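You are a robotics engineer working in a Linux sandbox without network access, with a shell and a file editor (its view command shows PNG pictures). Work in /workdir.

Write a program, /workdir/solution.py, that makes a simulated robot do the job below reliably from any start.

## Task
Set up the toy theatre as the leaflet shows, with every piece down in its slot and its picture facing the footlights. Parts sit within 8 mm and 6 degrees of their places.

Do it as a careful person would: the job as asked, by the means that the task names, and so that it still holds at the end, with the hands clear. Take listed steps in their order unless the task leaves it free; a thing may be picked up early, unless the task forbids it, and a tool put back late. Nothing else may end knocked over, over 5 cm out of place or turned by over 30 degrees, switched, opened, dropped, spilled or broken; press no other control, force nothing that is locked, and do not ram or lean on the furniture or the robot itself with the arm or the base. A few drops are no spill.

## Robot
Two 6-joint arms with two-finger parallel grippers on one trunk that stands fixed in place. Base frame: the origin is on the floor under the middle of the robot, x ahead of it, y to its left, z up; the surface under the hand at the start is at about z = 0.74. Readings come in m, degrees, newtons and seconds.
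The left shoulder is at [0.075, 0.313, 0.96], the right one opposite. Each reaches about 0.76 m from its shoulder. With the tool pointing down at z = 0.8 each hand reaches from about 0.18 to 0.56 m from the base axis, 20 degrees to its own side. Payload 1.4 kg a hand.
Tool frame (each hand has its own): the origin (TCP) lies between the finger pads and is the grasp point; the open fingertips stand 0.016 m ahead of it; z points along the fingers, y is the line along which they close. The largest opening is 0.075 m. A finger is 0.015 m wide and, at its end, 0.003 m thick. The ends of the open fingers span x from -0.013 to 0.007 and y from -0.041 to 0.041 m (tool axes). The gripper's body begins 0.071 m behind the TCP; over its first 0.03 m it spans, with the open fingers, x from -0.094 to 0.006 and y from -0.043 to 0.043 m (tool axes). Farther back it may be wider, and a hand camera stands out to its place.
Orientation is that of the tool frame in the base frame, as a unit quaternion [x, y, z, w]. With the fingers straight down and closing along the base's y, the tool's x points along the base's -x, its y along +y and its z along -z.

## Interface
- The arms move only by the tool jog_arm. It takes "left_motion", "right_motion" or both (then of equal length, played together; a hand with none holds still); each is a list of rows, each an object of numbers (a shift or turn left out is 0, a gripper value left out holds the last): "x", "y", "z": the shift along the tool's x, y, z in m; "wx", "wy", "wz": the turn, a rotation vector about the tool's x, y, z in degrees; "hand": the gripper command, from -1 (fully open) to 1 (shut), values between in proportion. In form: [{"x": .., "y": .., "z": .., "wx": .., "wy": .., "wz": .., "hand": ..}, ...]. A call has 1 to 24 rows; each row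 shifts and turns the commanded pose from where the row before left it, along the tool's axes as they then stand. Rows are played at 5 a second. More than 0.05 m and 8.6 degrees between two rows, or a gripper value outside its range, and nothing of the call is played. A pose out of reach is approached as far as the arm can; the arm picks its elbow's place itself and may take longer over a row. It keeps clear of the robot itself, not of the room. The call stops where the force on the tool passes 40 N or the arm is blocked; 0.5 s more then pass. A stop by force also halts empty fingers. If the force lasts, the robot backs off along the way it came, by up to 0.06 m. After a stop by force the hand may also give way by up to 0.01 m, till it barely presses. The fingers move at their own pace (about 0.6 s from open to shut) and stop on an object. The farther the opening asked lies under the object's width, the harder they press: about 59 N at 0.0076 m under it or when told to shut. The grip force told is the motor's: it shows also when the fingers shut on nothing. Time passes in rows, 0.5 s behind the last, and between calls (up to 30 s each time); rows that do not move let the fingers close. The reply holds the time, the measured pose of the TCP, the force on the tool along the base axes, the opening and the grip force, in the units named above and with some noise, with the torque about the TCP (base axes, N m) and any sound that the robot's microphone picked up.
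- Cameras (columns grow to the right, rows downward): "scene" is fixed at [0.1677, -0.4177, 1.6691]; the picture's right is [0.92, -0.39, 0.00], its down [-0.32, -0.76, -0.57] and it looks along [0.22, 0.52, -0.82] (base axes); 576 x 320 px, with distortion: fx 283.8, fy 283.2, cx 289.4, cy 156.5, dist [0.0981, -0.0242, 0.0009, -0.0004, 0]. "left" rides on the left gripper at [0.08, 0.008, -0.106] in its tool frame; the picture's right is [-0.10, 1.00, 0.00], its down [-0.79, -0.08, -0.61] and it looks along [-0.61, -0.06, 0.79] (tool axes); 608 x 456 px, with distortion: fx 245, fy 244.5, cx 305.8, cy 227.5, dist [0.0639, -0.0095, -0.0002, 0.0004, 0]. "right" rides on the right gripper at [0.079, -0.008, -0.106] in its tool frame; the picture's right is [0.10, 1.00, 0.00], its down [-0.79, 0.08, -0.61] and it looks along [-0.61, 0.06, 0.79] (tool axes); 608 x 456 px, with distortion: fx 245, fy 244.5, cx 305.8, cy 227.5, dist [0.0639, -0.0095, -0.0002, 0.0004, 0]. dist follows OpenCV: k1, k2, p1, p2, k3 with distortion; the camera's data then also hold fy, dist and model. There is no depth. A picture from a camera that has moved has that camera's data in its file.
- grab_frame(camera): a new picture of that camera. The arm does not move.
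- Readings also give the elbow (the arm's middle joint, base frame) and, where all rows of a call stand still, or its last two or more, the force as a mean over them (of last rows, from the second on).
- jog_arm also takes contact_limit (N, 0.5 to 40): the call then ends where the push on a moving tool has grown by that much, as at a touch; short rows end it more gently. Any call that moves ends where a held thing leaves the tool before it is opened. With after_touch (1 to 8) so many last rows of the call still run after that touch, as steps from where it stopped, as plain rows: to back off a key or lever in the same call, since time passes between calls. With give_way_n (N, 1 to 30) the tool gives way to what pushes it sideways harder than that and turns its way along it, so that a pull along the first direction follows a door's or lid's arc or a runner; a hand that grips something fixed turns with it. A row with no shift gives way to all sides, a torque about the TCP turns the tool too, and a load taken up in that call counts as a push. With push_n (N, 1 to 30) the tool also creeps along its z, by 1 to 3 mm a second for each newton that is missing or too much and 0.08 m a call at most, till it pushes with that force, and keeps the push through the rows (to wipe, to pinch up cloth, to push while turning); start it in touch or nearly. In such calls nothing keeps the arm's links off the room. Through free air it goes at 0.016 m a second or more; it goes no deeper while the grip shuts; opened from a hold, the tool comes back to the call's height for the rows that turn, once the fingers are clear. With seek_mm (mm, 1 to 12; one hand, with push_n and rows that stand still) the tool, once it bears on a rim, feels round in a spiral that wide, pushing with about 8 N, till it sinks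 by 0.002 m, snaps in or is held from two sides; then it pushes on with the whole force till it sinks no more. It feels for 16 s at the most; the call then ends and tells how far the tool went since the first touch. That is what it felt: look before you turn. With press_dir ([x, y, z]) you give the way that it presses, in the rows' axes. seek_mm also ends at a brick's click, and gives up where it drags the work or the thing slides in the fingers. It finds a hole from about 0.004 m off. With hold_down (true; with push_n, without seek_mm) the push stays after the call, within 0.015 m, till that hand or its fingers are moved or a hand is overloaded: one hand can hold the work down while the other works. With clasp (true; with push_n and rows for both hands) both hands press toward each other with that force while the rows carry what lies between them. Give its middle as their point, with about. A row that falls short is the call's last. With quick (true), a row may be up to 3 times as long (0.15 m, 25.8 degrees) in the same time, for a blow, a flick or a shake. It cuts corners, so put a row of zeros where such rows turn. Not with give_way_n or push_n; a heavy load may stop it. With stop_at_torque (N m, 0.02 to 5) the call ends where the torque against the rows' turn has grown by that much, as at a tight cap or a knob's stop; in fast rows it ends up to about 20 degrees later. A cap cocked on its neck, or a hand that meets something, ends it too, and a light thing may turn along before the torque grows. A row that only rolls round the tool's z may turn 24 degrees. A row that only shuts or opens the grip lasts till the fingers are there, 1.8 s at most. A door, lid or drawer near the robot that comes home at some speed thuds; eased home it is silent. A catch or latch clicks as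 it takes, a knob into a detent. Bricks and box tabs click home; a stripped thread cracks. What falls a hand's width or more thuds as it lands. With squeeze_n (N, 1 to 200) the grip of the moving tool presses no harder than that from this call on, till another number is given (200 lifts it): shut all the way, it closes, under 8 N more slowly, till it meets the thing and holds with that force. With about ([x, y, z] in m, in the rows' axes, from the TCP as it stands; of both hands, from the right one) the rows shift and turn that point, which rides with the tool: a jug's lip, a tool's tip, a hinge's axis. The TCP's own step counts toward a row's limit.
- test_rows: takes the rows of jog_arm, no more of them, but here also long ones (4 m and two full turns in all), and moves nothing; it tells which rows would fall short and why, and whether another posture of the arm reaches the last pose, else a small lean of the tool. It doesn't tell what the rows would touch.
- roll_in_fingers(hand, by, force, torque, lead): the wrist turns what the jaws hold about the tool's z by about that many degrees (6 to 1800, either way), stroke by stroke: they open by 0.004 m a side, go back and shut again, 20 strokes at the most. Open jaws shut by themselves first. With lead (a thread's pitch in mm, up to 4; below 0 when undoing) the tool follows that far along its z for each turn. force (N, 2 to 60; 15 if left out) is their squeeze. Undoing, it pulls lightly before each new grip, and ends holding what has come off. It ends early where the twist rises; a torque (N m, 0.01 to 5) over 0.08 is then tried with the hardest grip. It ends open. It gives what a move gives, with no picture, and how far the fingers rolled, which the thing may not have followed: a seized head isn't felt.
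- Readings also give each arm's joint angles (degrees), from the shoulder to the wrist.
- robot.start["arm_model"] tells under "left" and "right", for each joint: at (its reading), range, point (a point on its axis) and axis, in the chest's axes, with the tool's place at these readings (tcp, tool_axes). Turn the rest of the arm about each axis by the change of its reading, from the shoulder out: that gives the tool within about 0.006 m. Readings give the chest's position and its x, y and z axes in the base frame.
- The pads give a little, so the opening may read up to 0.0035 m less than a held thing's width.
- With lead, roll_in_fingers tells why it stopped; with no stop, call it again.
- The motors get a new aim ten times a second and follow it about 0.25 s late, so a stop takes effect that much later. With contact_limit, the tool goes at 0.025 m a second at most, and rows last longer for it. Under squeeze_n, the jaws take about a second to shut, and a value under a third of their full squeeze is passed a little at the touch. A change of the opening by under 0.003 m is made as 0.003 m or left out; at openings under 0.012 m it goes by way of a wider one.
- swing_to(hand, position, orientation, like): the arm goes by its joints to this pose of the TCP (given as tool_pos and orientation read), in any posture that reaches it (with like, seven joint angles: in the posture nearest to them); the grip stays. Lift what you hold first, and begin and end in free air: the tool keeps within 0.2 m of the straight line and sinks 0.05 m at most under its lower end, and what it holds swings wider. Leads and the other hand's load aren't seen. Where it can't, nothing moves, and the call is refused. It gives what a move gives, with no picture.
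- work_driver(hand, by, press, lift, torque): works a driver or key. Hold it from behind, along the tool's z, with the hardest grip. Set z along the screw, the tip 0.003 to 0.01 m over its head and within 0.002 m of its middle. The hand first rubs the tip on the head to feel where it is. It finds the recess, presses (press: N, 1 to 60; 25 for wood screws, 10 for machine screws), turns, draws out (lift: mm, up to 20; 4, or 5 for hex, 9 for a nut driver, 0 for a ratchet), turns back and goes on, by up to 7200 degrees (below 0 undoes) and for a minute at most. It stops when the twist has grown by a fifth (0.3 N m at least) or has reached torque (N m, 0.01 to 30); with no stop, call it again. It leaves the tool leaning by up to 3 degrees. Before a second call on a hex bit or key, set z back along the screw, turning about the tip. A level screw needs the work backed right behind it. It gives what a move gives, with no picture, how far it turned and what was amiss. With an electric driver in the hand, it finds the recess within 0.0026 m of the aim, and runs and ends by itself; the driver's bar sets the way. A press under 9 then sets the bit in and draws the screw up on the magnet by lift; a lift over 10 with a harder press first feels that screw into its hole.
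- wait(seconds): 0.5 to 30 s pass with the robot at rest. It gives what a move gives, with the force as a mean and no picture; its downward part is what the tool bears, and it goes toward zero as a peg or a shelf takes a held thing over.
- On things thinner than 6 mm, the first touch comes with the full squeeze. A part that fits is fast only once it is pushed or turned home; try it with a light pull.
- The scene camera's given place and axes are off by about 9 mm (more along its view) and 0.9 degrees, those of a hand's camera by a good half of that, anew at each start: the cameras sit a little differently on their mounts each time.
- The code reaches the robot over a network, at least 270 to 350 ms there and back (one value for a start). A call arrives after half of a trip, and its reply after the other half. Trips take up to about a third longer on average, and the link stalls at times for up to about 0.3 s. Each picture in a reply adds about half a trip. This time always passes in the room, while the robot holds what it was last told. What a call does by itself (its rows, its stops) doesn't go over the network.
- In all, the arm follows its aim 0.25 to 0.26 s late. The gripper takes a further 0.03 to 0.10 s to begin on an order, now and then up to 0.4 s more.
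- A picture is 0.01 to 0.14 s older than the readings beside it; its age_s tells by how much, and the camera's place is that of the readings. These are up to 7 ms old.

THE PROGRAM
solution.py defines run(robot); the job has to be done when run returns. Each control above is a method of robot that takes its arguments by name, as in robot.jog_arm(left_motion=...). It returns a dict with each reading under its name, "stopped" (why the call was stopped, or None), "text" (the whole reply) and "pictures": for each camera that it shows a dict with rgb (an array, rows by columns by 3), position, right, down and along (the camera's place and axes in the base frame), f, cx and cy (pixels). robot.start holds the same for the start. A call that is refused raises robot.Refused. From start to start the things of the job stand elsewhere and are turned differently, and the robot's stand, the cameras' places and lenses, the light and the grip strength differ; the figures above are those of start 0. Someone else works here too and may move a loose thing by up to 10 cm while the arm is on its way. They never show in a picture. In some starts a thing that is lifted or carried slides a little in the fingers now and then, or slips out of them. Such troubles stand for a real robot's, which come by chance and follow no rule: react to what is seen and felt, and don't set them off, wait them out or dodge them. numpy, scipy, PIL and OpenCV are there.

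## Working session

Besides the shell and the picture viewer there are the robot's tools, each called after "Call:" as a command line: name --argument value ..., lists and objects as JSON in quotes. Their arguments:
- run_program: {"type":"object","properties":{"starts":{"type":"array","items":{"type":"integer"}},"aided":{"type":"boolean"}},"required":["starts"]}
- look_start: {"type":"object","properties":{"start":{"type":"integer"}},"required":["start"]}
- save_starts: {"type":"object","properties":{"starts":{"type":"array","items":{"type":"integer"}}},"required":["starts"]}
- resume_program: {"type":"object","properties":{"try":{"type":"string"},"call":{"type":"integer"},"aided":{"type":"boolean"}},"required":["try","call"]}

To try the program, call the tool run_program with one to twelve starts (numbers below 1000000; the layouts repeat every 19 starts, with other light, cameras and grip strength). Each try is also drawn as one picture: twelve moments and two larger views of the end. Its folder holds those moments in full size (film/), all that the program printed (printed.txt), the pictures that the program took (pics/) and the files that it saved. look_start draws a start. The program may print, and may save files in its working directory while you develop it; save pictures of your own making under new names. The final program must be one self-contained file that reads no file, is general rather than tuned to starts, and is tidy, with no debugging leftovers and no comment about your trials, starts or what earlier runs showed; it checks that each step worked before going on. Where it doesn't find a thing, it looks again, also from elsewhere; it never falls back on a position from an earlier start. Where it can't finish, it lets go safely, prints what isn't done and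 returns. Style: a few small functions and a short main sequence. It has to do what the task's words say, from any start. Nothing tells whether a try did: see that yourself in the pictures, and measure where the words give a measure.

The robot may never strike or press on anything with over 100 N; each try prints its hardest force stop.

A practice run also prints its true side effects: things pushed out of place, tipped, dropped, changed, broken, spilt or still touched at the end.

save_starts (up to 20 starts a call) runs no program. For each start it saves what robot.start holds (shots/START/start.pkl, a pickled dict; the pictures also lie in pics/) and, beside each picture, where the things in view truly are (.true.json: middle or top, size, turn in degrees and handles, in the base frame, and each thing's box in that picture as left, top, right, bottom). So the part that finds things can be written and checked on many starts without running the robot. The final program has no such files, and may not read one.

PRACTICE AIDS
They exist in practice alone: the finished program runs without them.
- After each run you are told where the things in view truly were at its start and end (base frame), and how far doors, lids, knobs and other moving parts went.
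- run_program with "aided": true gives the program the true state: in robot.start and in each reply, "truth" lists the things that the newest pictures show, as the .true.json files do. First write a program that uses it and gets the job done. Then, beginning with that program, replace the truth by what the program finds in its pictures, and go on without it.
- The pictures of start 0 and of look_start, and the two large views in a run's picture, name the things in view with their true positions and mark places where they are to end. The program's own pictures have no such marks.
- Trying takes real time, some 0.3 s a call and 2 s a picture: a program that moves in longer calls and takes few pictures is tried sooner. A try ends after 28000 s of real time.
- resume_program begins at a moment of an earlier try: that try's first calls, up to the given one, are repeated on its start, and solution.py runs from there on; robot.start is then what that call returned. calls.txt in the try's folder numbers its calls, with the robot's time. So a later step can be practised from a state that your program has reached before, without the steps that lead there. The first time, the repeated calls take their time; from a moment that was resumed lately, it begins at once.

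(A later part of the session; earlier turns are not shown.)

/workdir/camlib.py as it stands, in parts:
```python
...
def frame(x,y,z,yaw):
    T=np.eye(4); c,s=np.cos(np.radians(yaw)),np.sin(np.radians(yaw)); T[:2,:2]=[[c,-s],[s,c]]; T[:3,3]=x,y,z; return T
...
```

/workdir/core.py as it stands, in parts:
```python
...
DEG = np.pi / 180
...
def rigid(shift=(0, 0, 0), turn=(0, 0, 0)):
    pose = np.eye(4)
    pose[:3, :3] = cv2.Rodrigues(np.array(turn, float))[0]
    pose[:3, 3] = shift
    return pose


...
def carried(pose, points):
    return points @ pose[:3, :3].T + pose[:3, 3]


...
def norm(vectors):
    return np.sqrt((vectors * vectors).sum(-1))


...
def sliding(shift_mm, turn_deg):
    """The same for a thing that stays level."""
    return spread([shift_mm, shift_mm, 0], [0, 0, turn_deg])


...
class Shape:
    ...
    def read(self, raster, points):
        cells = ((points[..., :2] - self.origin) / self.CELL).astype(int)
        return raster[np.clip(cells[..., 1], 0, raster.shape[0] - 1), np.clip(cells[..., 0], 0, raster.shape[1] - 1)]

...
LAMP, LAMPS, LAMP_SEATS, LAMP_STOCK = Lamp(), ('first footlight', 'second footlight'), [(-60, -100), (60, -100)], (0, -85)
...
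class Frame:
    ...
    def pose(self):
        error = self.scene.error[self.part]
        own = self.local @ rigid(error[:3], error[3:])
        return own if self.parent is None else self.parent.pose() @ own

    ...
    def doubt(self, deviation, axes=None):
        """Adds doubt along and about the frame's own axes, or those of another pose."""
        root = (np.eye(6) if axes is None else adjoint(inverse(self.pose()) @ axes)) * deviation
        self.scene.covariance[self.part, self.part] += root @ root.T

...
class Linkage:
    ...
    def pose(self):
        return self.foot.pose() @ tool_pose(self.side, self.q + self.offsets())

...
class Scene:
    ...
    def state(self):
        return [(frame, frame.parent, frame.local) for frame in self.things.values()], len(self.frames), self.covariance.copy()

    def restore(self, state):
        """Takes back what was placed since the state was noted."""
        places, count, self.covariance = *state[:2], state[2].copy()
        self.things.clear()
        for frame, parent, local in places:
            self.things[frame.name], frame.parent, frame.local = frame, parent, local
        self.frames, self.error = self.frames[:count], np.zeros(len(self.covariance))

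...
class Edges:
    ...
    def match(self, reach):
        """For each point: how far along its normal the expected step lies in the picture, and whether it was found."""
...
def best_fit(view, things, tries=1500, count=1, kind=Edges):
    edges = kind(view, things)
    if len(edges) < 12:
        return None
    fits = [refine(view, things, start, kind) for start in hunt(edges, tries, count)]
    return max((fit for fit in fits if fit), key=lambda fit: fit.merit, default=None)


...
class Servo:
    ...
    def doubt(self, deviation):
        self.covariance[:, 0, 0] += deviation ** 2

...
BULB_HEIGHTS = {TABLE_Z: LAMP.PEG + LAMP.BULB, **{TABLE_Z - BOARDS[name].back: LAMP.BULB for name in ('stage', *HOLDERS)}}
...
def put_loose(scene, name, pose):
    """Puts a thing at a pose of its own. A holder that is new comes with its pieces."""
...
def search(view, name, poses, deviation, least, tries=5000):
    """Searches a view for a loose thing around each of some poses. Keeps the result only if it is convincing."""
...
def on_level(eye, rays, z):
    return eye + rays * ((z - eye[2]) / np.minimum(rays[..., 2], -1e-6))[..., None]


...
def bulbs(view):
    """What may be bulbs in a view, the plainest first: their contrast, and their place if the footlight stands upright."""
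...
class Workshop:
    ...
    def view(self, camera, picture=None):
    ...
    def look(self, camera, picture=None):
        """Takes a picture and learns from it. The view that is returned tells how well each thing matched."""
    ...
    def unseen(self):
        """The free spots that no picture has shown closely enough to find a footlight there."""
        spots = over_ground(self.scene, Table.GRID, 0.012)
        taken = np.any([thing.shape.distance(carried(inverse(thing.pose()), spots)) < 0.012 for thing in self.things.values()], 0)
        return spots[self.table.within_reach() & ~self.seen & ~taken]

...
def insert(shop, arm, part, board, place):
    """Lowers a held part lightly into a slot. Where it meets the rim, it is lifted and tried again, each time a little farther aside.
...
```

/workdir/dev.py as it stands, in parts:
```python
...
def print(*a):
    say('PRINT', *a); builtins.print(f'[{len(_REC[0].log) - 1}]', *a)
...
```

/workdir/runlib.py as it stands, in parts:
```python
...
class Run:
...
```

View /workdir/tmp/m.png

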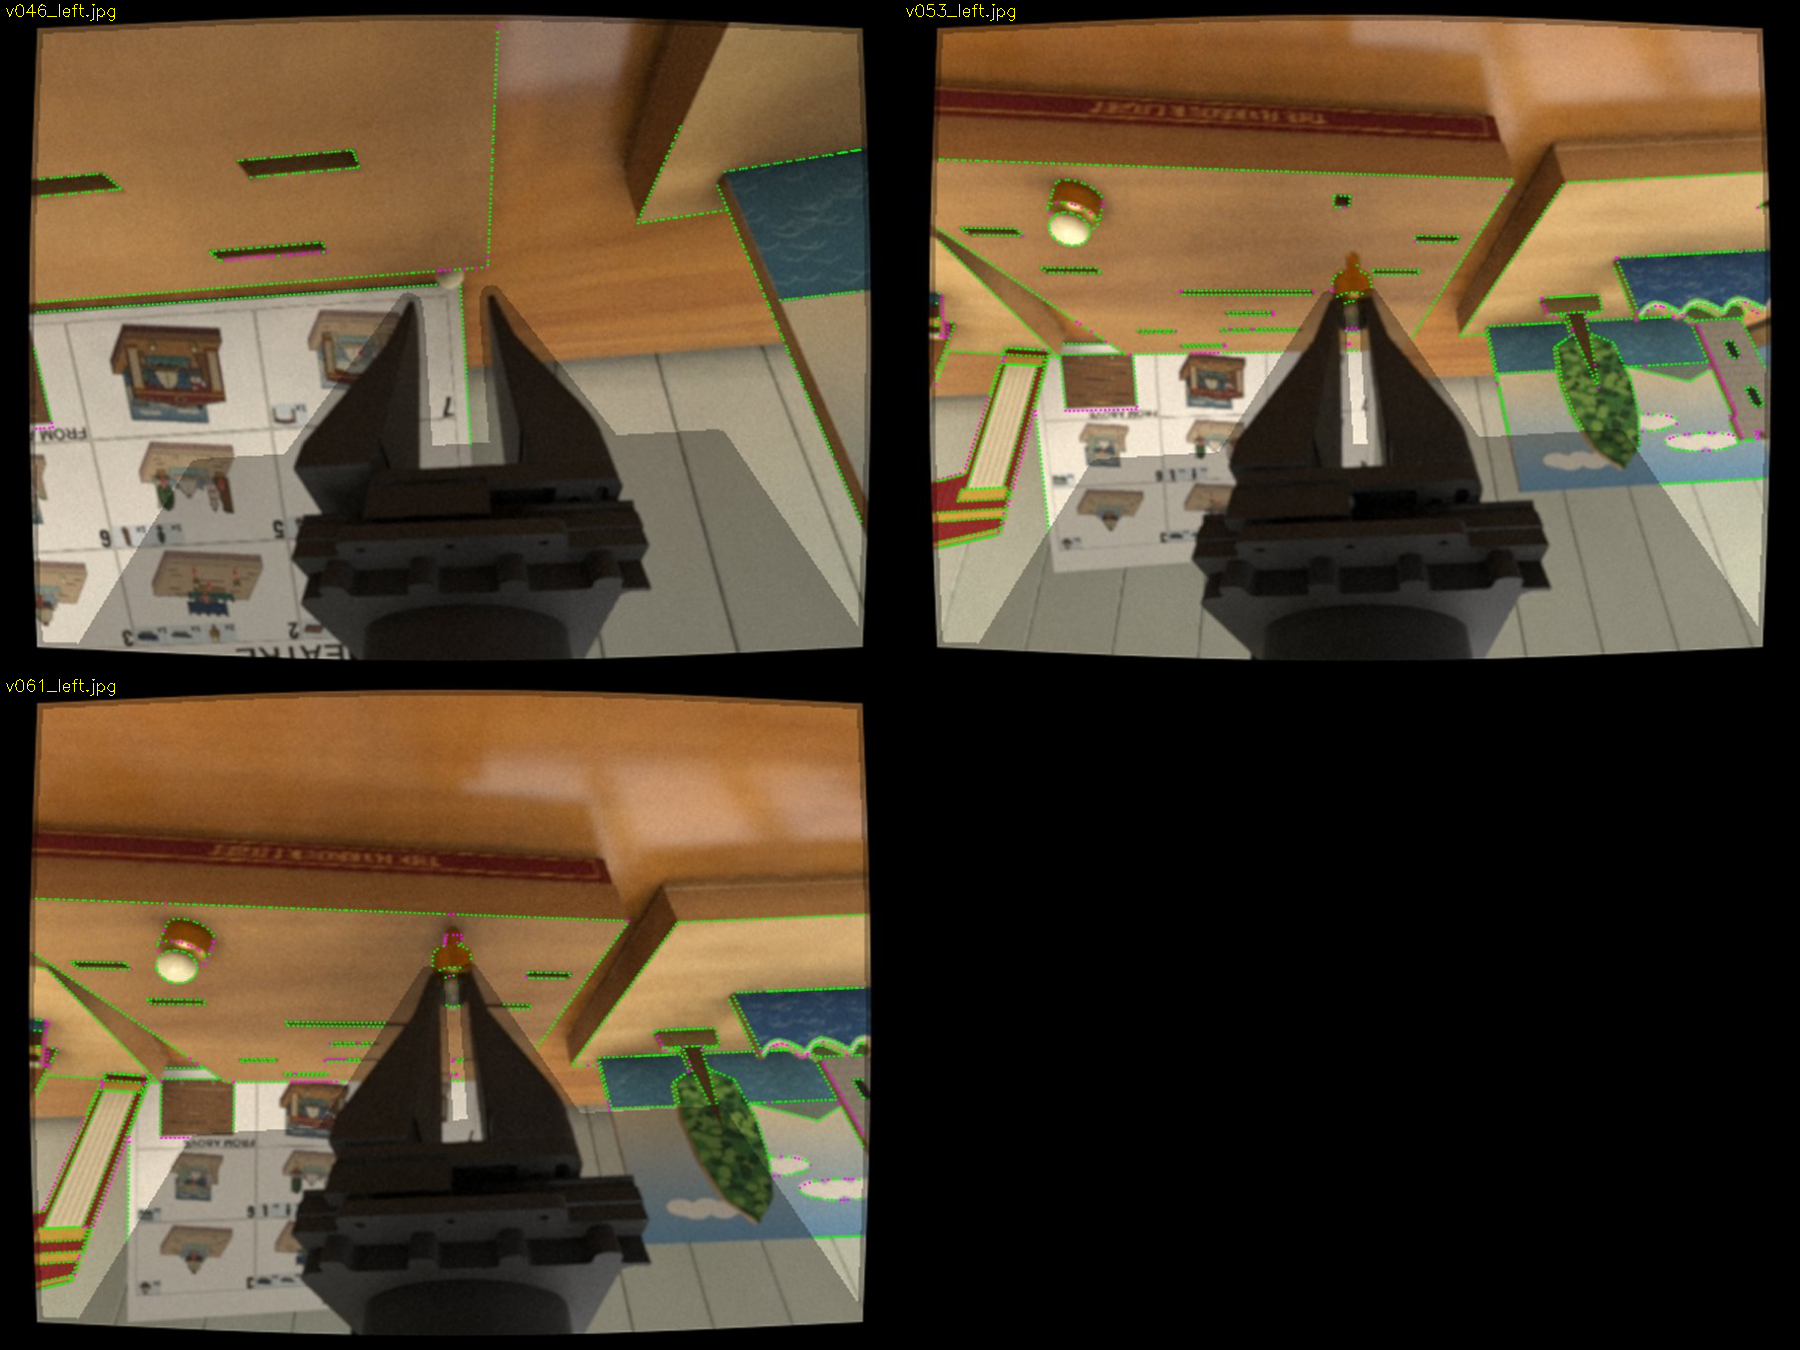

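```bash
cd /workdir && cat > tmp/taps.py <<'E'
import sys,glob,re
for d in sorted(glob.glob('runs/0*_start*')):
    if int(d[5:8])<int(sys.argv[1]): continue
    try: L=open(d+'/dev.txt').read().splitlines()
    except: continue
    out=[];cur=None
    for l in L:
        m=re.match(r'\[(\d+) \d+s\] +(\S+) +(.*)',l)
        if not m: continue
        n,k,rest=int(m[1]),m[2],m[3]
        if k=='HOLD': gap=g
        if k=='got': g=float(rest.split()[-1])
        if k=='INSERT': cur=[rest.split()[1][:4],n,0,'']
        if cur and k=='look':
            cur[2]+=1; mm=re.search(r'grip\[(.*?)\]',l)
            if mm: v=list(map(float,mm[1].split())); cur[3]=f'{v[0]:.0f},{v[2]:.0f},{v[4]:.0f}'
        if cur and k in('CHECK_SLOT','PRINT'):
            if cur[0] in('firs','seco'): out.append(f'{cur[0][0]}{gap*1000:.0f}:{cur[2]}({cur[3]})')
            elif cur[2]>7: out.append(f'{cur[0]}:{cur[2]}')
            cur=None
    print(d[5:],*out)
E
python3 tmp/taps.py 16; awk -F'[][ ]' '$2>=362 && $2<=378' runs/020_start41/dev.txt | grep -v "off_pl" | cut -c1-250; grep -n "SLIDE" runs/020_start41/dev.txt
```

```text
016_start24 f16:4(2,-0,1) s16:4(2,-0,2) teal:11 blue:8 sky:8
016_start34
017_start10 f16:4(1,-1,1) s16:4(0,-0,1) blue:8 tree:8
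017_start12 f16:4(1,0,1) s16:4(-0,-0,1) arch:8
017_start3
017_start34 f16:4(4,-0,2)
017_start7 f16:4(-1,-0,1) s16:4(0,-1,0)
017_start8 f16:4(-0,-1,1)
018_start14 f16:4(0,-0,0) s16:4(1,0,-0) clif:8
018_start16 f16:4(-0,0,1) s16:4(-0,-0,1) ligh:8
018_start3 f16:4(4,1,-1) s12:4(-2,-1,2)
018_start34 f16:4(0,0,1) s16:4(1,0,-0) blue:8 arch:8
018_start8 f16:4(0,-0,0) s16:4(1,1,0) s12:4(2,0,1)
019_start17 f16:7(-1,-0,0) s16:4(1,-0,1) tree:8
019_start18 f17:4(0,0,0) s16:4(-1,-1,1)
019_start3 f16:4(2,2,0) s12:4(-1,-0,1) tree:8
019_start38 f16:4(1,-0,-1) s17:4(-2,-0,1) cast:14
020_start39 f16:4(0,0,1) s16:4(-1,-0,1) blue:11
020_start40 f16:4(-0,0,1) s12:51(8,-8,4) s12:5(8,-6,4) ligh:8
020_start41 f16:4(3,2,0) s12:4(-2,-1,3) cast:11 tree:8 tree:8
020_start42 f16:4(-1,-1,1) s16:4(1,-0,0) blue:11
020_start43 f16:4(-2,-1,2) s12:7(-2,-1,-0)
[363 922s] look right right h:0.90 stage:0.84 ship:0.63 left ho:0.88 leaflet:0.97 
[366 931s] look right right h:0.85 tree:0.53 stage:0.87 leaflet:0.62 
[367 935s]   line right miss [-1.7  1.   1.3] [-0.2 -0.   0.1] F [3.5, -1.0, -1.3]
[368 936s]   got [-1.7  0.   0.5  0.  -0.1  0. ] gap 0.0043
[368 936s] HOLD right tree [  1. 129.   0.]
[369 940s]   line right miss [-0.7 -0.5 -2.2] [ 0.1 -0.1 -0.3] F [-0.6, 0.3, -1.0]
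[369 940s] INSERT  right tree stage [100. -36.   0.]
[372 950s] look right stage:0.97 leaflet:0.70  grip[ 0.  0.  0.  0. -0.  0.] seat[ 9.2 54.1  5.  -0.1 -1.2  2.5]
[375 972s] !! left hand out of reach, approached as far as the arm can: row 14 (row 14: the arm would meet the other arm; short by 0.005 m and 1.0 degrees)
[375 972s] PRINT tree: the left arm was stopped: out of reach
[376 973s] INSERT  right tree stage [100. -36.   0.]
87:[68 168s] SLIDE  left holder [514. 384. 772.] left blue wave 57
```

```bash
cd /workdir && cat tmp/b1.py | head -40; grep -c "search_lamp" runs/020_start43/dev.txt; grep -n "search_lamp.*True\|FIND_LAMP\|TAKE  second" runs/020_start43/dev.txt | cut -c1-150;  grep -A6 "TAKE  second" runs/020_start43/dev.txt | cut -c1-150 | head; python3 - <<'E'
import sys; sys.path.insert(0,'/workdir')
import numpy as np, core
from runlib import Run
np.set_printoptions(precision=0, suppress=True, linewidth=200)
r=Run('runs/020_start43')
for c in [k[0] for k in sorted(r.snaps) if 215<k[0]<260][::6]:
    shop=r.shop(c,vars(core))[0]
    print(c,[ (n,t.pose()[:3,3]*1000) for n,t in shop.things.items() if 'foot' in n], len(shop.visited), len(shop.unseen()))
E
```

```text
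import sys; sys.path.insert(0,'/workdir')
import core, numpy as np, cv2
np.set_printoptions(precision=3,suppress=True,linewidth=200)
from core import *
from runlib import Run
R=Run(sys.argv[1]); P=np.array([float(sys.argv[2]),float(sys.argv[3]),TABLE_Z+.033]); tiles=[]
for i,c in sorted(R.snaps):
    if i>int(sys.argv[4]): break
    shop,cam,pic=R.shop(i,vars(core),c); v=shop.look(cam,pic)
    loc=carried(inverse(v.frame.pose()),P[None]); s=v.project(loc)[0]
    B=bulbs(v); near=[(round(float(k),2),int(norm(p-P)*1000)) for k,p in B if norm(p[:2]-P[:2])<.04]
    inside=loc[0,2]>0.03 and v.shows(s[None])[0]
    eye=v.frame.pose()[:3,3]; hid=shop.scene.cast(eye,(P-eye)[None])[0][0]<1
    print(i,cam,'in' if inside else '--','hidden' if hid and inside else '','d %.2f'%loc[0,2],near,'others',[(round(float(k),2),*np.round(p[:2],2).tolist()) for k,p in B[:3]],len(B))
    if inside and not hid:
        t=cv2.getRectSubPix(np.uint8(v.rgb),(60,60),tuple(map(float,s))); t=cv2.resize(t,(180,180),interpolation=cv2.INTER_CUBIC); cv2.putText(t,str(i),(3,15),0,.6,(255,0,255),2); tiles.append(t)
tiles+=[np.zeros_like(tiles[0])]*(-len(tiles)%8)
cv2.imwrite('tmp/m.jpg',np.vstack([np.hstack(tiles[i:i+8]) for i in range(0,len(tiles),8)])[...,::-1])
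44
10:[14 41s] FIND_LAMP  first footlight
12:[16 46s]   search_lamp  first footlight  -> True cpu 2.5
17:[16 46s] FIND_LAMP  second footlight
46:[62 200s] FIND_LAMP  second footlight
77:[112 376s] FIND_LAMP  second footlight
107:[161 545s] FIND_LAMP  second footlight
134:[202 670s] FIND_LAMP  second footlight
159:[235 778s]   search_lamp  second footlight  -> True cpu 2.9
215:[275 871s] TAKE  second footlight
[275 871s] TAKE  second footlight
[275 871s]   first_grip  second footlight -> (11.9 left 39) cpu 0.3
[275 871s]   grip [-4. 30.  0.] z [ 0.34 -0.94  0.  ] y [0. 0. 1.]
[275 871s] GRASP  left second footlight 39 [0. 0. 0.]
[278 886s] look left left ho:0.74 second :0.96 
[280 889s] look left left ho:0.95 second :0.75 
[281 892s]   line left miss [ 2.1 -0.4  2.3] [ 0.4 -0.1 -0.1] F [0.0, 1.1, 0.2]
217 [('first footlight', array([ 249., -162.,  754.]))] 15 5
231 [('first footlight', array([ 249., -162.,  754.]))] 21 8
248 [('first footlight', array([333., -70., 814.])), ('second footlight', array([486., 381., 754.]))] 10 1102
```

```bash
cd /workdir && python3 tmp/b1.py runs/020_start43 0.486 0.381 236 2>&1 | grep " in " | grep -v hidden | cut -c1-130
```

```text
18 left in  d 0.31 [(0.44, 5), (0.36, 3)] others [(0.44, 0.49, 0.38), (0.36, 0.49, 0.38)] 2
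19 left in  d 0.31 [(0.44, 5), (0.36, 3)] others [(0.44, 0.49, 0.38), (0.36, 0.49, 0.38)] 2
21 right in  d 0.29 [] others [(0.19, 0.36, 0.32), (0.16, 0.36, 0.32), (0.16, 0.41, 0.26)] 3
57 left in  d 0.21 [(0.3, 5), (0.27, 3)] others [(0.3, 0.49, 0.38), (0.27, 0.49, 0.38)] 2
102 right in  d 0.84 [] others [(0.25, 0.75, -0.32), (0.24, 0.76, -0.32), (0.18, 0.44, -0.21)] 4
117 right in  d 0.51 [(0.18, 14), (0.15, 14)] others [(0.18, 0.49, 0.4), (0.15, 0.49, 0.4)] 2
119 left in  d 0.34 [(0.47, 0), (0.29, 0)] others [(0.47, 0.49, 0.38), (0.29, 0.49, 0.38)] 2
181 right in  d 0.55 [(0.13, 13)] others [(0.13, 0.49, 0.39)] 1
187 left in  d 0.25 [(0.29, 3), (0.28, 2)] others [(0.29, 0.48, 0.38), (0.28, 0.48, 0.38)] 2
231 left in  d 0.27 [(0.2, 2), (0.16, 2)] others [(0.2, 0.49, 0.38), (0.16, 0.49, 0.38)] 2
235 left in  d 0.27 [(0.22, 3), (0.17, 3)] others [(0.22, 0.49, 0.38), (0.17, 0.49, 0.38)] 2
```

View /workdir/tmp/m.jpg

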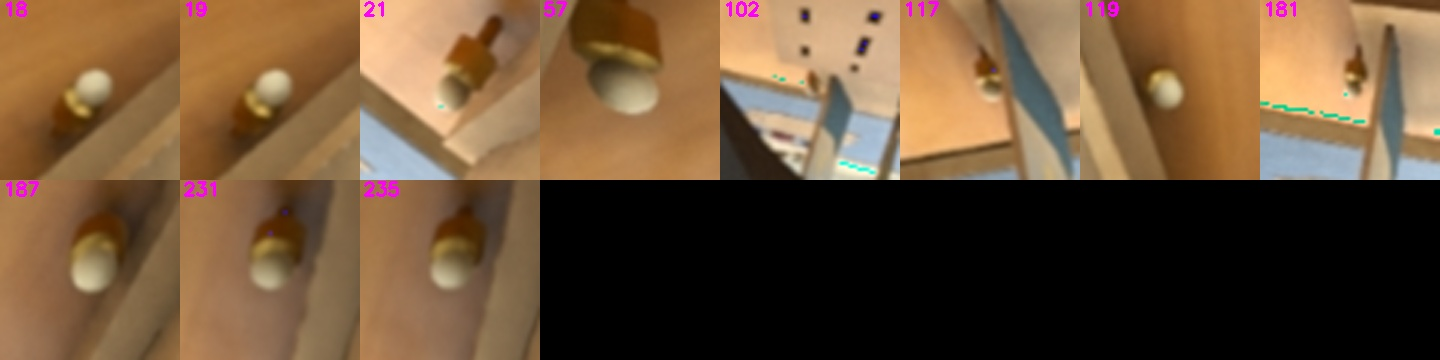

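```bash
cd /workdir && cat > tmp/b3.py <<'E'
import sys,re; sys.path.insert(0,'/workdir')
import core, numpy as np
from core import *
from runlib import Run
np.set_printoptions(precision=3,suppress=True,linewidth=200)
def fits(view, places):
    scene=view.frame.scene; eye=view.frame.pose()[:3,3]; out=[]
    for place in places:
        level = min(BULB_HEIGHTS, key=lambda level: abs(level + BULB_HEIGHTS[level] - place[2]))
        lying = on_level(eye, place - eye, level + LAMP.RADIUS)
        poses = [rigid(place, (np.pi / 2, 0, 0))] + [rigid(lying, (0, 0, turn * DEG)) for turn in range(0, 360, 20)]
        before=scene.state(); res=[]
        for k,pose in enumerate(poses):
            pose=pose@rigid((0,-LAMP.BULB,0)); thing=put_loose(scene,'second footlight',pose); thing.doubt(sliding(3,8), rigid(carried(pose, thing.shape.middle)))
            fit=best_fit(view,[thing],400,count=2)
            if fit: res.append((round(fit.merit,1),round(fit.share,2),k))
        scene.restore(before)
        if res: out.append((max(res),[r for r in res if r[2]==0],place))
    return out
run=sys.argv[1]; P=np.array(list(map(float,sys.argv[2:4])))
R=Run(run)
calls=[int(m[1]) for l in open(run+'/dev.txt') if (m:=re.match(r'\[(\d+) .*search_lamp  second',l))]+list(map(int,sys.argv[4:]))
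for i in sorted(set(calls)):
    shop,cam,pic=R.shop(i,vars(core)); v=shop.look(cam,pic)
    known=[t.pose()[:2,3] for n,t in shop.things.items() if 'foot' in n]
    B=[p for k,p in bulbs(v) if all(norm(p[:2]-o)>.035 for o in known)]; C=[]
    for p in B:
        if all(norm(p-o)>.01 for o in C): C.append(p)
    for best,up,p in fits(v,C[:3]):
        if best[0]>2 or norm(p[:2]-P)<.03: print(i,'TRUE ' if norm(p[:2]-P)<.03 else 'false',tuple(map(float,best)),[tuple(map(float,u[:2])) for u in up],p[:2],'d %.2f'%norm(p-v.frame.pose()[:3,3]))
E
(python3 tmp/b3.py runs/020_start43 0.486 0.381 57 231 > tmp/o1.txt &  python3 tmp/b3.py runs/018_start34 0.5 0.5 > tmp/o2.txt; wait); sleep 45; cat tmp/o1.txt; echo; cat tmp/o2.txt; grep -A3 "TAKE  second" runs/018_start34/dev.txt | head -3
```

```text
19 TRUE  (6.2, 0.73, 0.0) [(6.2, 0.73)] [0.488 0.376] d 0.35
21 false (2.2, 0.69, 11.0) [(-3.0, 0.2)] [0.412 0.26 ] d 0.24
39 false (4.4, 0.83, 0.0) [(4.4, 0.83)] [ 0.428 -0.208] d 0.28
39 false (2.3, 0.46, 18.0) [(0.3, 0.36)] [ 0.428 -0.225] d 0.26
57 TRUE  (14.2, 0.86, 0.0) [(14.2, 0.86)] [0.489 0.376] d 0.32
86 false (4.5, 0.74, 0.0) [(4.5, 0.74)] [ 0.484 -0.466] d 0.20
86 false (3.5, 0.65, 0.0) [(3.5, 0.65)] [ 0.479 -0.468] d 0.18
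144 false (2.9, 0.55, 0.0) [(2.9, 0.55)] [ 0.431 -0.203] d 0.20
144 false (2.1, 0.48, 18.0) [(1.8, 0.45)] [ 0.426 -0.2  ] d 0.18
156 false (2.2, 0.58, 0.0) [(2.2, 0.58)] [ 0.433 -0.203] d 0.20
156 false (4.7, 0.77, 18.0) [(2.6, 0.54)] [ 0.427 -0.202] d 0.18
231 TRUE  (11.2, 0.97, 0.0) [(11.2, 0.97)] [0.486 0.384] d 0.32
235 TRUE  (10.7, 0.94, 0.0) [(10.7, 0.94)] [0.486 0.385] d 0.32

39 false (11.3, 0.95, 0.0) [(11.3, 0.95)] [0.583 0.043] d 0.25
39 false (4.0, 0.65, 17.0) [(1.8, 0.47)] [ 0.493 -0.079] d 0.18
42 false (24.5, 0.96, 0.0) [(24.5, 0.96)] [0.583 0.041] d 0.15
110 false (18.1, 0.94, 0.0) [(18.1, 0.94)] [0.583 0.049] d 0.19
[131 390s] TAKE  second footlight
[131 390s]   first_grip  second footlight -> (5.57 right 9) cpu 0.3
[131 390s]   grip [ 8. 18.  0.] z [-0.71 -0.71  0.  ] y [0. 0. 1.]
```

```bash
cd /workdir && for d in runs/01[6-9]_* runs/02*_*; do grep -h PRINT $d/dev.txt 2>/dev/null | sed 's/.*PRINT //; s/^[a-z ]*: //' | sort -u; done | sed 's/the \(first\|second\) footlight/LAMP/; s/left\|right/SIDE/' | sort | uniq -c | sort -rn; cat src/84_fallen.py; sed -n 1,75p src/10_things.py
```

```text
     15 The theatre is set up.
      3 no free way for the SIDE arm
      3 LAMP was not found
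      2 the sky has shifted in the fingers
      2 the SIDE holder is not seen where it was
      2 Not done: sky, arch
      1 the stage is not seen where it was
      1 the sky was not found
      1 the sky is not seen in the hand
      1 the hands have no place to meet
      1 the arch is not down in its slot
      1 the SIDE arm was stopped: stopped in row 12 (left hand): the held thing left the tool; the commanded pose is now the measured one
      1 the SIDE arm was stopped: out of reach
      1 a short move is beyond the SIDE arm
      1 a place is beyond the SIDE arm
      1 The SIDE hand could not be cleared: no free way for the left arm
      1 Not done: first footlight, second footlight, teal wave, blue wave, ship, castle, lighthouse, tree, cliff, sky, arch
      1 LAMP does not go into its slot


# ---------------------------------------------------------------- where a fallen cutout may lie

class Backdrop:
    """A view, set against what the known things alone would look like: for each ink and spot, how much that speaks for the ink."""
    STEP, SCATTER, TOP_LIGHT = 2, np.float32([0.15, 0.04, 0.06]), np.float32([0.12, -0.02, -0.02])

    def __init__(self, view):
        self.view, self.back = view, inverse(view.frame.pose())
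        spots = np.stack(np.meshgrid(*(np.arange(0, size, self.STEP) for size in view.size)), -1)
        self.depth, ink = (x.reshape(spots.shape[:2]) for x in view.frame.scene.cast(view.frame.pose()[:3, 3], view.rays(spots)))
        seen = cv2.GaussianBlur(view.tones, (0, 0), 1)[::self.STEP, ::self.STEP]
        clear = view.shows(spots) & (ink != INK['unknown']) & (ink != INK['paper'])
        inks = tones(PALETTE) + np.median((seen - tones(PALETTE)[ink])[clear], 0) if clear.any() else tones(PALETTE)
        grounds = inks.copy()
        for kind in np.flatnonzero(np.bincount(ink[clear]) > 1000):
            grounds[kind] = np.median(seen[clear & (ink == kind)], 0)
        unlike_ground = cv2.erode(self.unlike(seen, grounds[ink]), np.ones((3, 3)))
        inks += self.TOP_LIGHT
        inks[INK['ply']] = grounds[INK['pine']]
        self.favour = np.array([np.maximum(unlike_ground - self.unlike(seen, tone, 1 if kind in UNPAINTED else 2.2), -1.5) * clear
                                for kind, tone in enumerate(inks)])

    def unlike(self, seen, tone, leeway=1):
        return np.log(leeway + np.minimum((((seen - tone) / self.SCATTER / leeway) ** 2).sum(-1), 40))

    def evidence(self, poses, points, inks):
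        """How much the view speaks for a cutout at each pose, given points of it and the inks of its picture there."""
        poses = self.back @ poses
        local = np.float32(points @ np.swapaxes(poses[:, :3, :3], 1, 2) + poses[:, None, :3, 3])
        column, row = np.moveaxis(np.clip(self.view.project(local), 0, self.view.size - 1).astype(np.int32) // self.STEP, -1, 0)
        facing = -(unit(poses[:, :3, 3]) * poses[:, :3, 2]).sum(1)
        favour = self.favour[np.where(facing[:, None] > 0, inks, INK['ply']), row, column]
        return (favour * (local[..., 2] > 0.03) * (local[..., 2] < self.depth[row, column] + 0.01)).mean(1) * np.sqrt(np.abs(facing))


def on_ground(scene, shape, poses):
    """The poses, raised or lowered till the shape touches the table or a board."""
    points, radii = shape.balls()
    points = points @ np.swapaxes(poses[:, :3, :3], 1, 2) + poses[:, None, :3, 3]
    return shifted(poses, (ground_level(scene, points) + radii - points[..., 2]).max(1)[:, None] * UP)


def settle(thing):
    """A cutout that lies touches the ground wherever it is close to it."""
    points, radii = thing.shape.balls()
    points = carried(thing.pose(), points)
    gaps = points[:, 2] - radii - ground_level(thing.scene, points)
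    touching = np.abs(gaps) < 3.5 * MM
    if touching.any() and abs(thing.pose()[2, 2]) > 0.7:
        thing.scene.know(np.array([carried_twists(thing.twists(), point)[2] for point in points[touching]]), -gaps[touching], 1.5 * MM)


def likely_pose(shop, part, backdrops):
    """The pose of a lost cutout, lying or leaning, that explains the pictures best."""
    def evidence(poses):
        middles = poses[:, :3, :3] @ shape.middle + poses[:, :3, 3]
        beyond = np.maximum(shop.table.beyond(middles), 0)
        prior = -0.5 * norm(middles - shop.last_places[part.name]) - 3 * (middles[:, 2] - TABLE_Z) - 30 * beyond
        return prior + sum(backdrop.evidence(poses, points, inks) for backdrop in backdrops)

    def varied(poses, shift, turn):
        turns = Rotation.from_rotvec(RNG.standard_normal((len(poses), 3)) * turn).as_matrix()
        out = poses @ rigid(shape.middle)
        out[:, :3, :3] = turns @ out[:, :3, :3]
        return on_ground(shop.scene, shape, shifted(out, RNG.standard_normal((len(poses), 3)) * shift) @ rigid(-shape.middle))

    def guesses(count):
        poses = shifted(flat[RNG.integers(len(flat), size=count)], RNG.choice(Table.GRID[shop.table.within_reach()], count))
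        poses = varied(poses, 0.01, RNG.choice([0, 0, 15, 45], (count, 1)) * DEG * [1, 1, 0])
        return poses[np.argsort(-evidence(poses))[:25]]

    shape = part.shape
    points = RNG.permutation(spots_near_outline(shape, 0.002, -1, -0.002))[:120]
    inks = shape.read(shape.picture, points)
    flat = np.array([rigid(turn=(0, 0, turn * DEG)) @ rigid(turn=(flip, 0, 0)) @ rigid(-shape.middle) for turn in range(360) for flip in (0, np.pi)])
    poses = np.vstack([guesses(5000) for _ in range(12)])
    scores = evidence(poses)
    for size in np.geomspace(1, 0.1, 30):
        tries = varied(np.repeat(poses, 8, 0), 0.015 * size, size * DEG * np.where(RNG.uniform(size=(8 * len(poses), 1)) < 0.5, [0, 0, 20], 15))
        options = np.c_[scores, evidence(tries).reshape(-1, 8)]
        poses = np.concatenate([poses[:, None], tries.reshape(-1, 8, 4, 4)], 1)[np.arange(len(poses)), options.argmax(1)]
        order = np.argsort(-options.max(1))[:max(20, int(0.9 * len(poses)))]
        poses, scores = poses[order], options.max(1)[order]
    return poses[0]

# ---------------------------------------------------------------- drawings of the things

COLOURS = dict(
    outside=(0, 0, 0), unknown=(0, 0, 0), table=(198, 130, 62), pine=(200, 160, 100), pine_side=(147, 105, 60), oak=(188, 140, 86),
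    oak_side=(104, 60, 28), hole=(64, 40, 20), ply=(190, 148, 90), ply_rim=(199, 158, 97), finger=(45, 42, 40),
    brass=(140, 88, 18), brass_top=(170, 135, 45), bulb=(195, 180, 135), paper=(220, 210, 190),
    blue=(48, 68, 92), teal=(48, 94, 78), green=(73, 98, 42), olive=(102, 79, 37), brown=(130, 80, 38), bark=(73, 49, 23),
    grey=(134, 120, 96), slate=(74, 65, 49), black=(55, 37, 26), red=(133, 40, 31), gold=(176, 130, 52),
    white=(204, 190, 160), cream=(203, 180, 136), sea=(63, 89, 91), hill=(106, 110, 88), sun=(209, 173, 78),
    cloud=(212, 200, 173), haze=(187, 168, 132), mist=(159, 161, 144), air=(119, 143, 151))
BLENDING = ('haze', 'mist', 'air')
INK = {name: i for i, name in enumerate(COLOURS)}
PALETTE = np.array(list(COLOURS.values()), np.float32)
UNPAINTED = [INK[name] for name in ('table', 'pine', 'pine_side', 'oak', 'ply', 'ply_rim', 'brass', 'brass_top')]
TABLE_Z = 0.74
TAB_DEPTH = 22
SLOT_WIDTH = 5.6


def box(left, right, low, high):
    return [(left, low), (right, low), (right, high), (left, high)]


def mirrored(half):
    return half + [(-x, y) for x, y in half[::-1] if x]


def oval(x, y, half_width, half_height):
    angles = np.arange(24) * np.pi / 12
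    return list(zip(x + half_width * np.cos(angles), y + half_height * np.sin(angles)))


def waves(count, half_width, height):
    steps = np.arange(4 * count + 1)
    crest = zip(half_width * (1 - steps / (2 * count)), height - 8.5 * np.abs(np.sin(np.pi * steps / 4)))
    return [(half_width, 0), *crest, (-half_width, 0)]


def bands(*tops_and_inks):
    """Level stripes of paint, from the bottom up."""
    tops = [0, *tops_and_inks[::2]]
    return [(ink, box(-200, 200, low, high)) for low, high, ink in zip(tops, tops[1:], tops_and_inks[1::2])]


def along_lines(starts, ends, step=0.001):
    """Evenly spaced points on straight lines, and the direction of each."""
    counts = np.maximum(np.round(norm(ends - starts) / step).astype(int), 1)
    line = np.repeat(np.arange(len(starts)), counts)
    part = np.concatenate([(np.arange(n) + 0.5) / n for n in counts])
    return starts[line] + part[:, None] * (ends - starts)[line], unit(ends - starts)[line]


def outside_both(a, b):
    """Distance from a corner, given the distances from its two square sides."""
    return np.hypot(np.maximum(a, 0), np.maximum(b, 0)) + np.minimum(np.maximum(a, b), 0)


class Shape:
    """An outline in x and y, drawn out along z from `back` to `front`, with paint on its front."""
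    CELL = 0.25 * MM

    def __init__(self, outline, back, front, ground, rim, paint=()):
        self.outline = np.array(outline, float) * MM
        self.back, self.front, self.ground, self.rim = back * MM, front * MM, INK[ground], INK[rim]
        self.low = np.r_[self.outline.min(0), self.back]
        self.high = np.r_[self.outline.max(0), self.front]
        self.origin = self.low[:2] - 0.03
        self.picture = np.zeros(((self.high[:2] + 0.03 - self.origin) / self.CELL).astype(int)[::-1], np.uint8)
        self._fill(self.outline, self.ground)
        inside = (self.picture > 0).astype(np.uint8)
        patches = [np.array(patch, float) * MM for _, patch in paint]
        for (ink, _), patch in zip(paint, patches):
            self._fill(patch, INK[ink])
        self.picture *= inside
```

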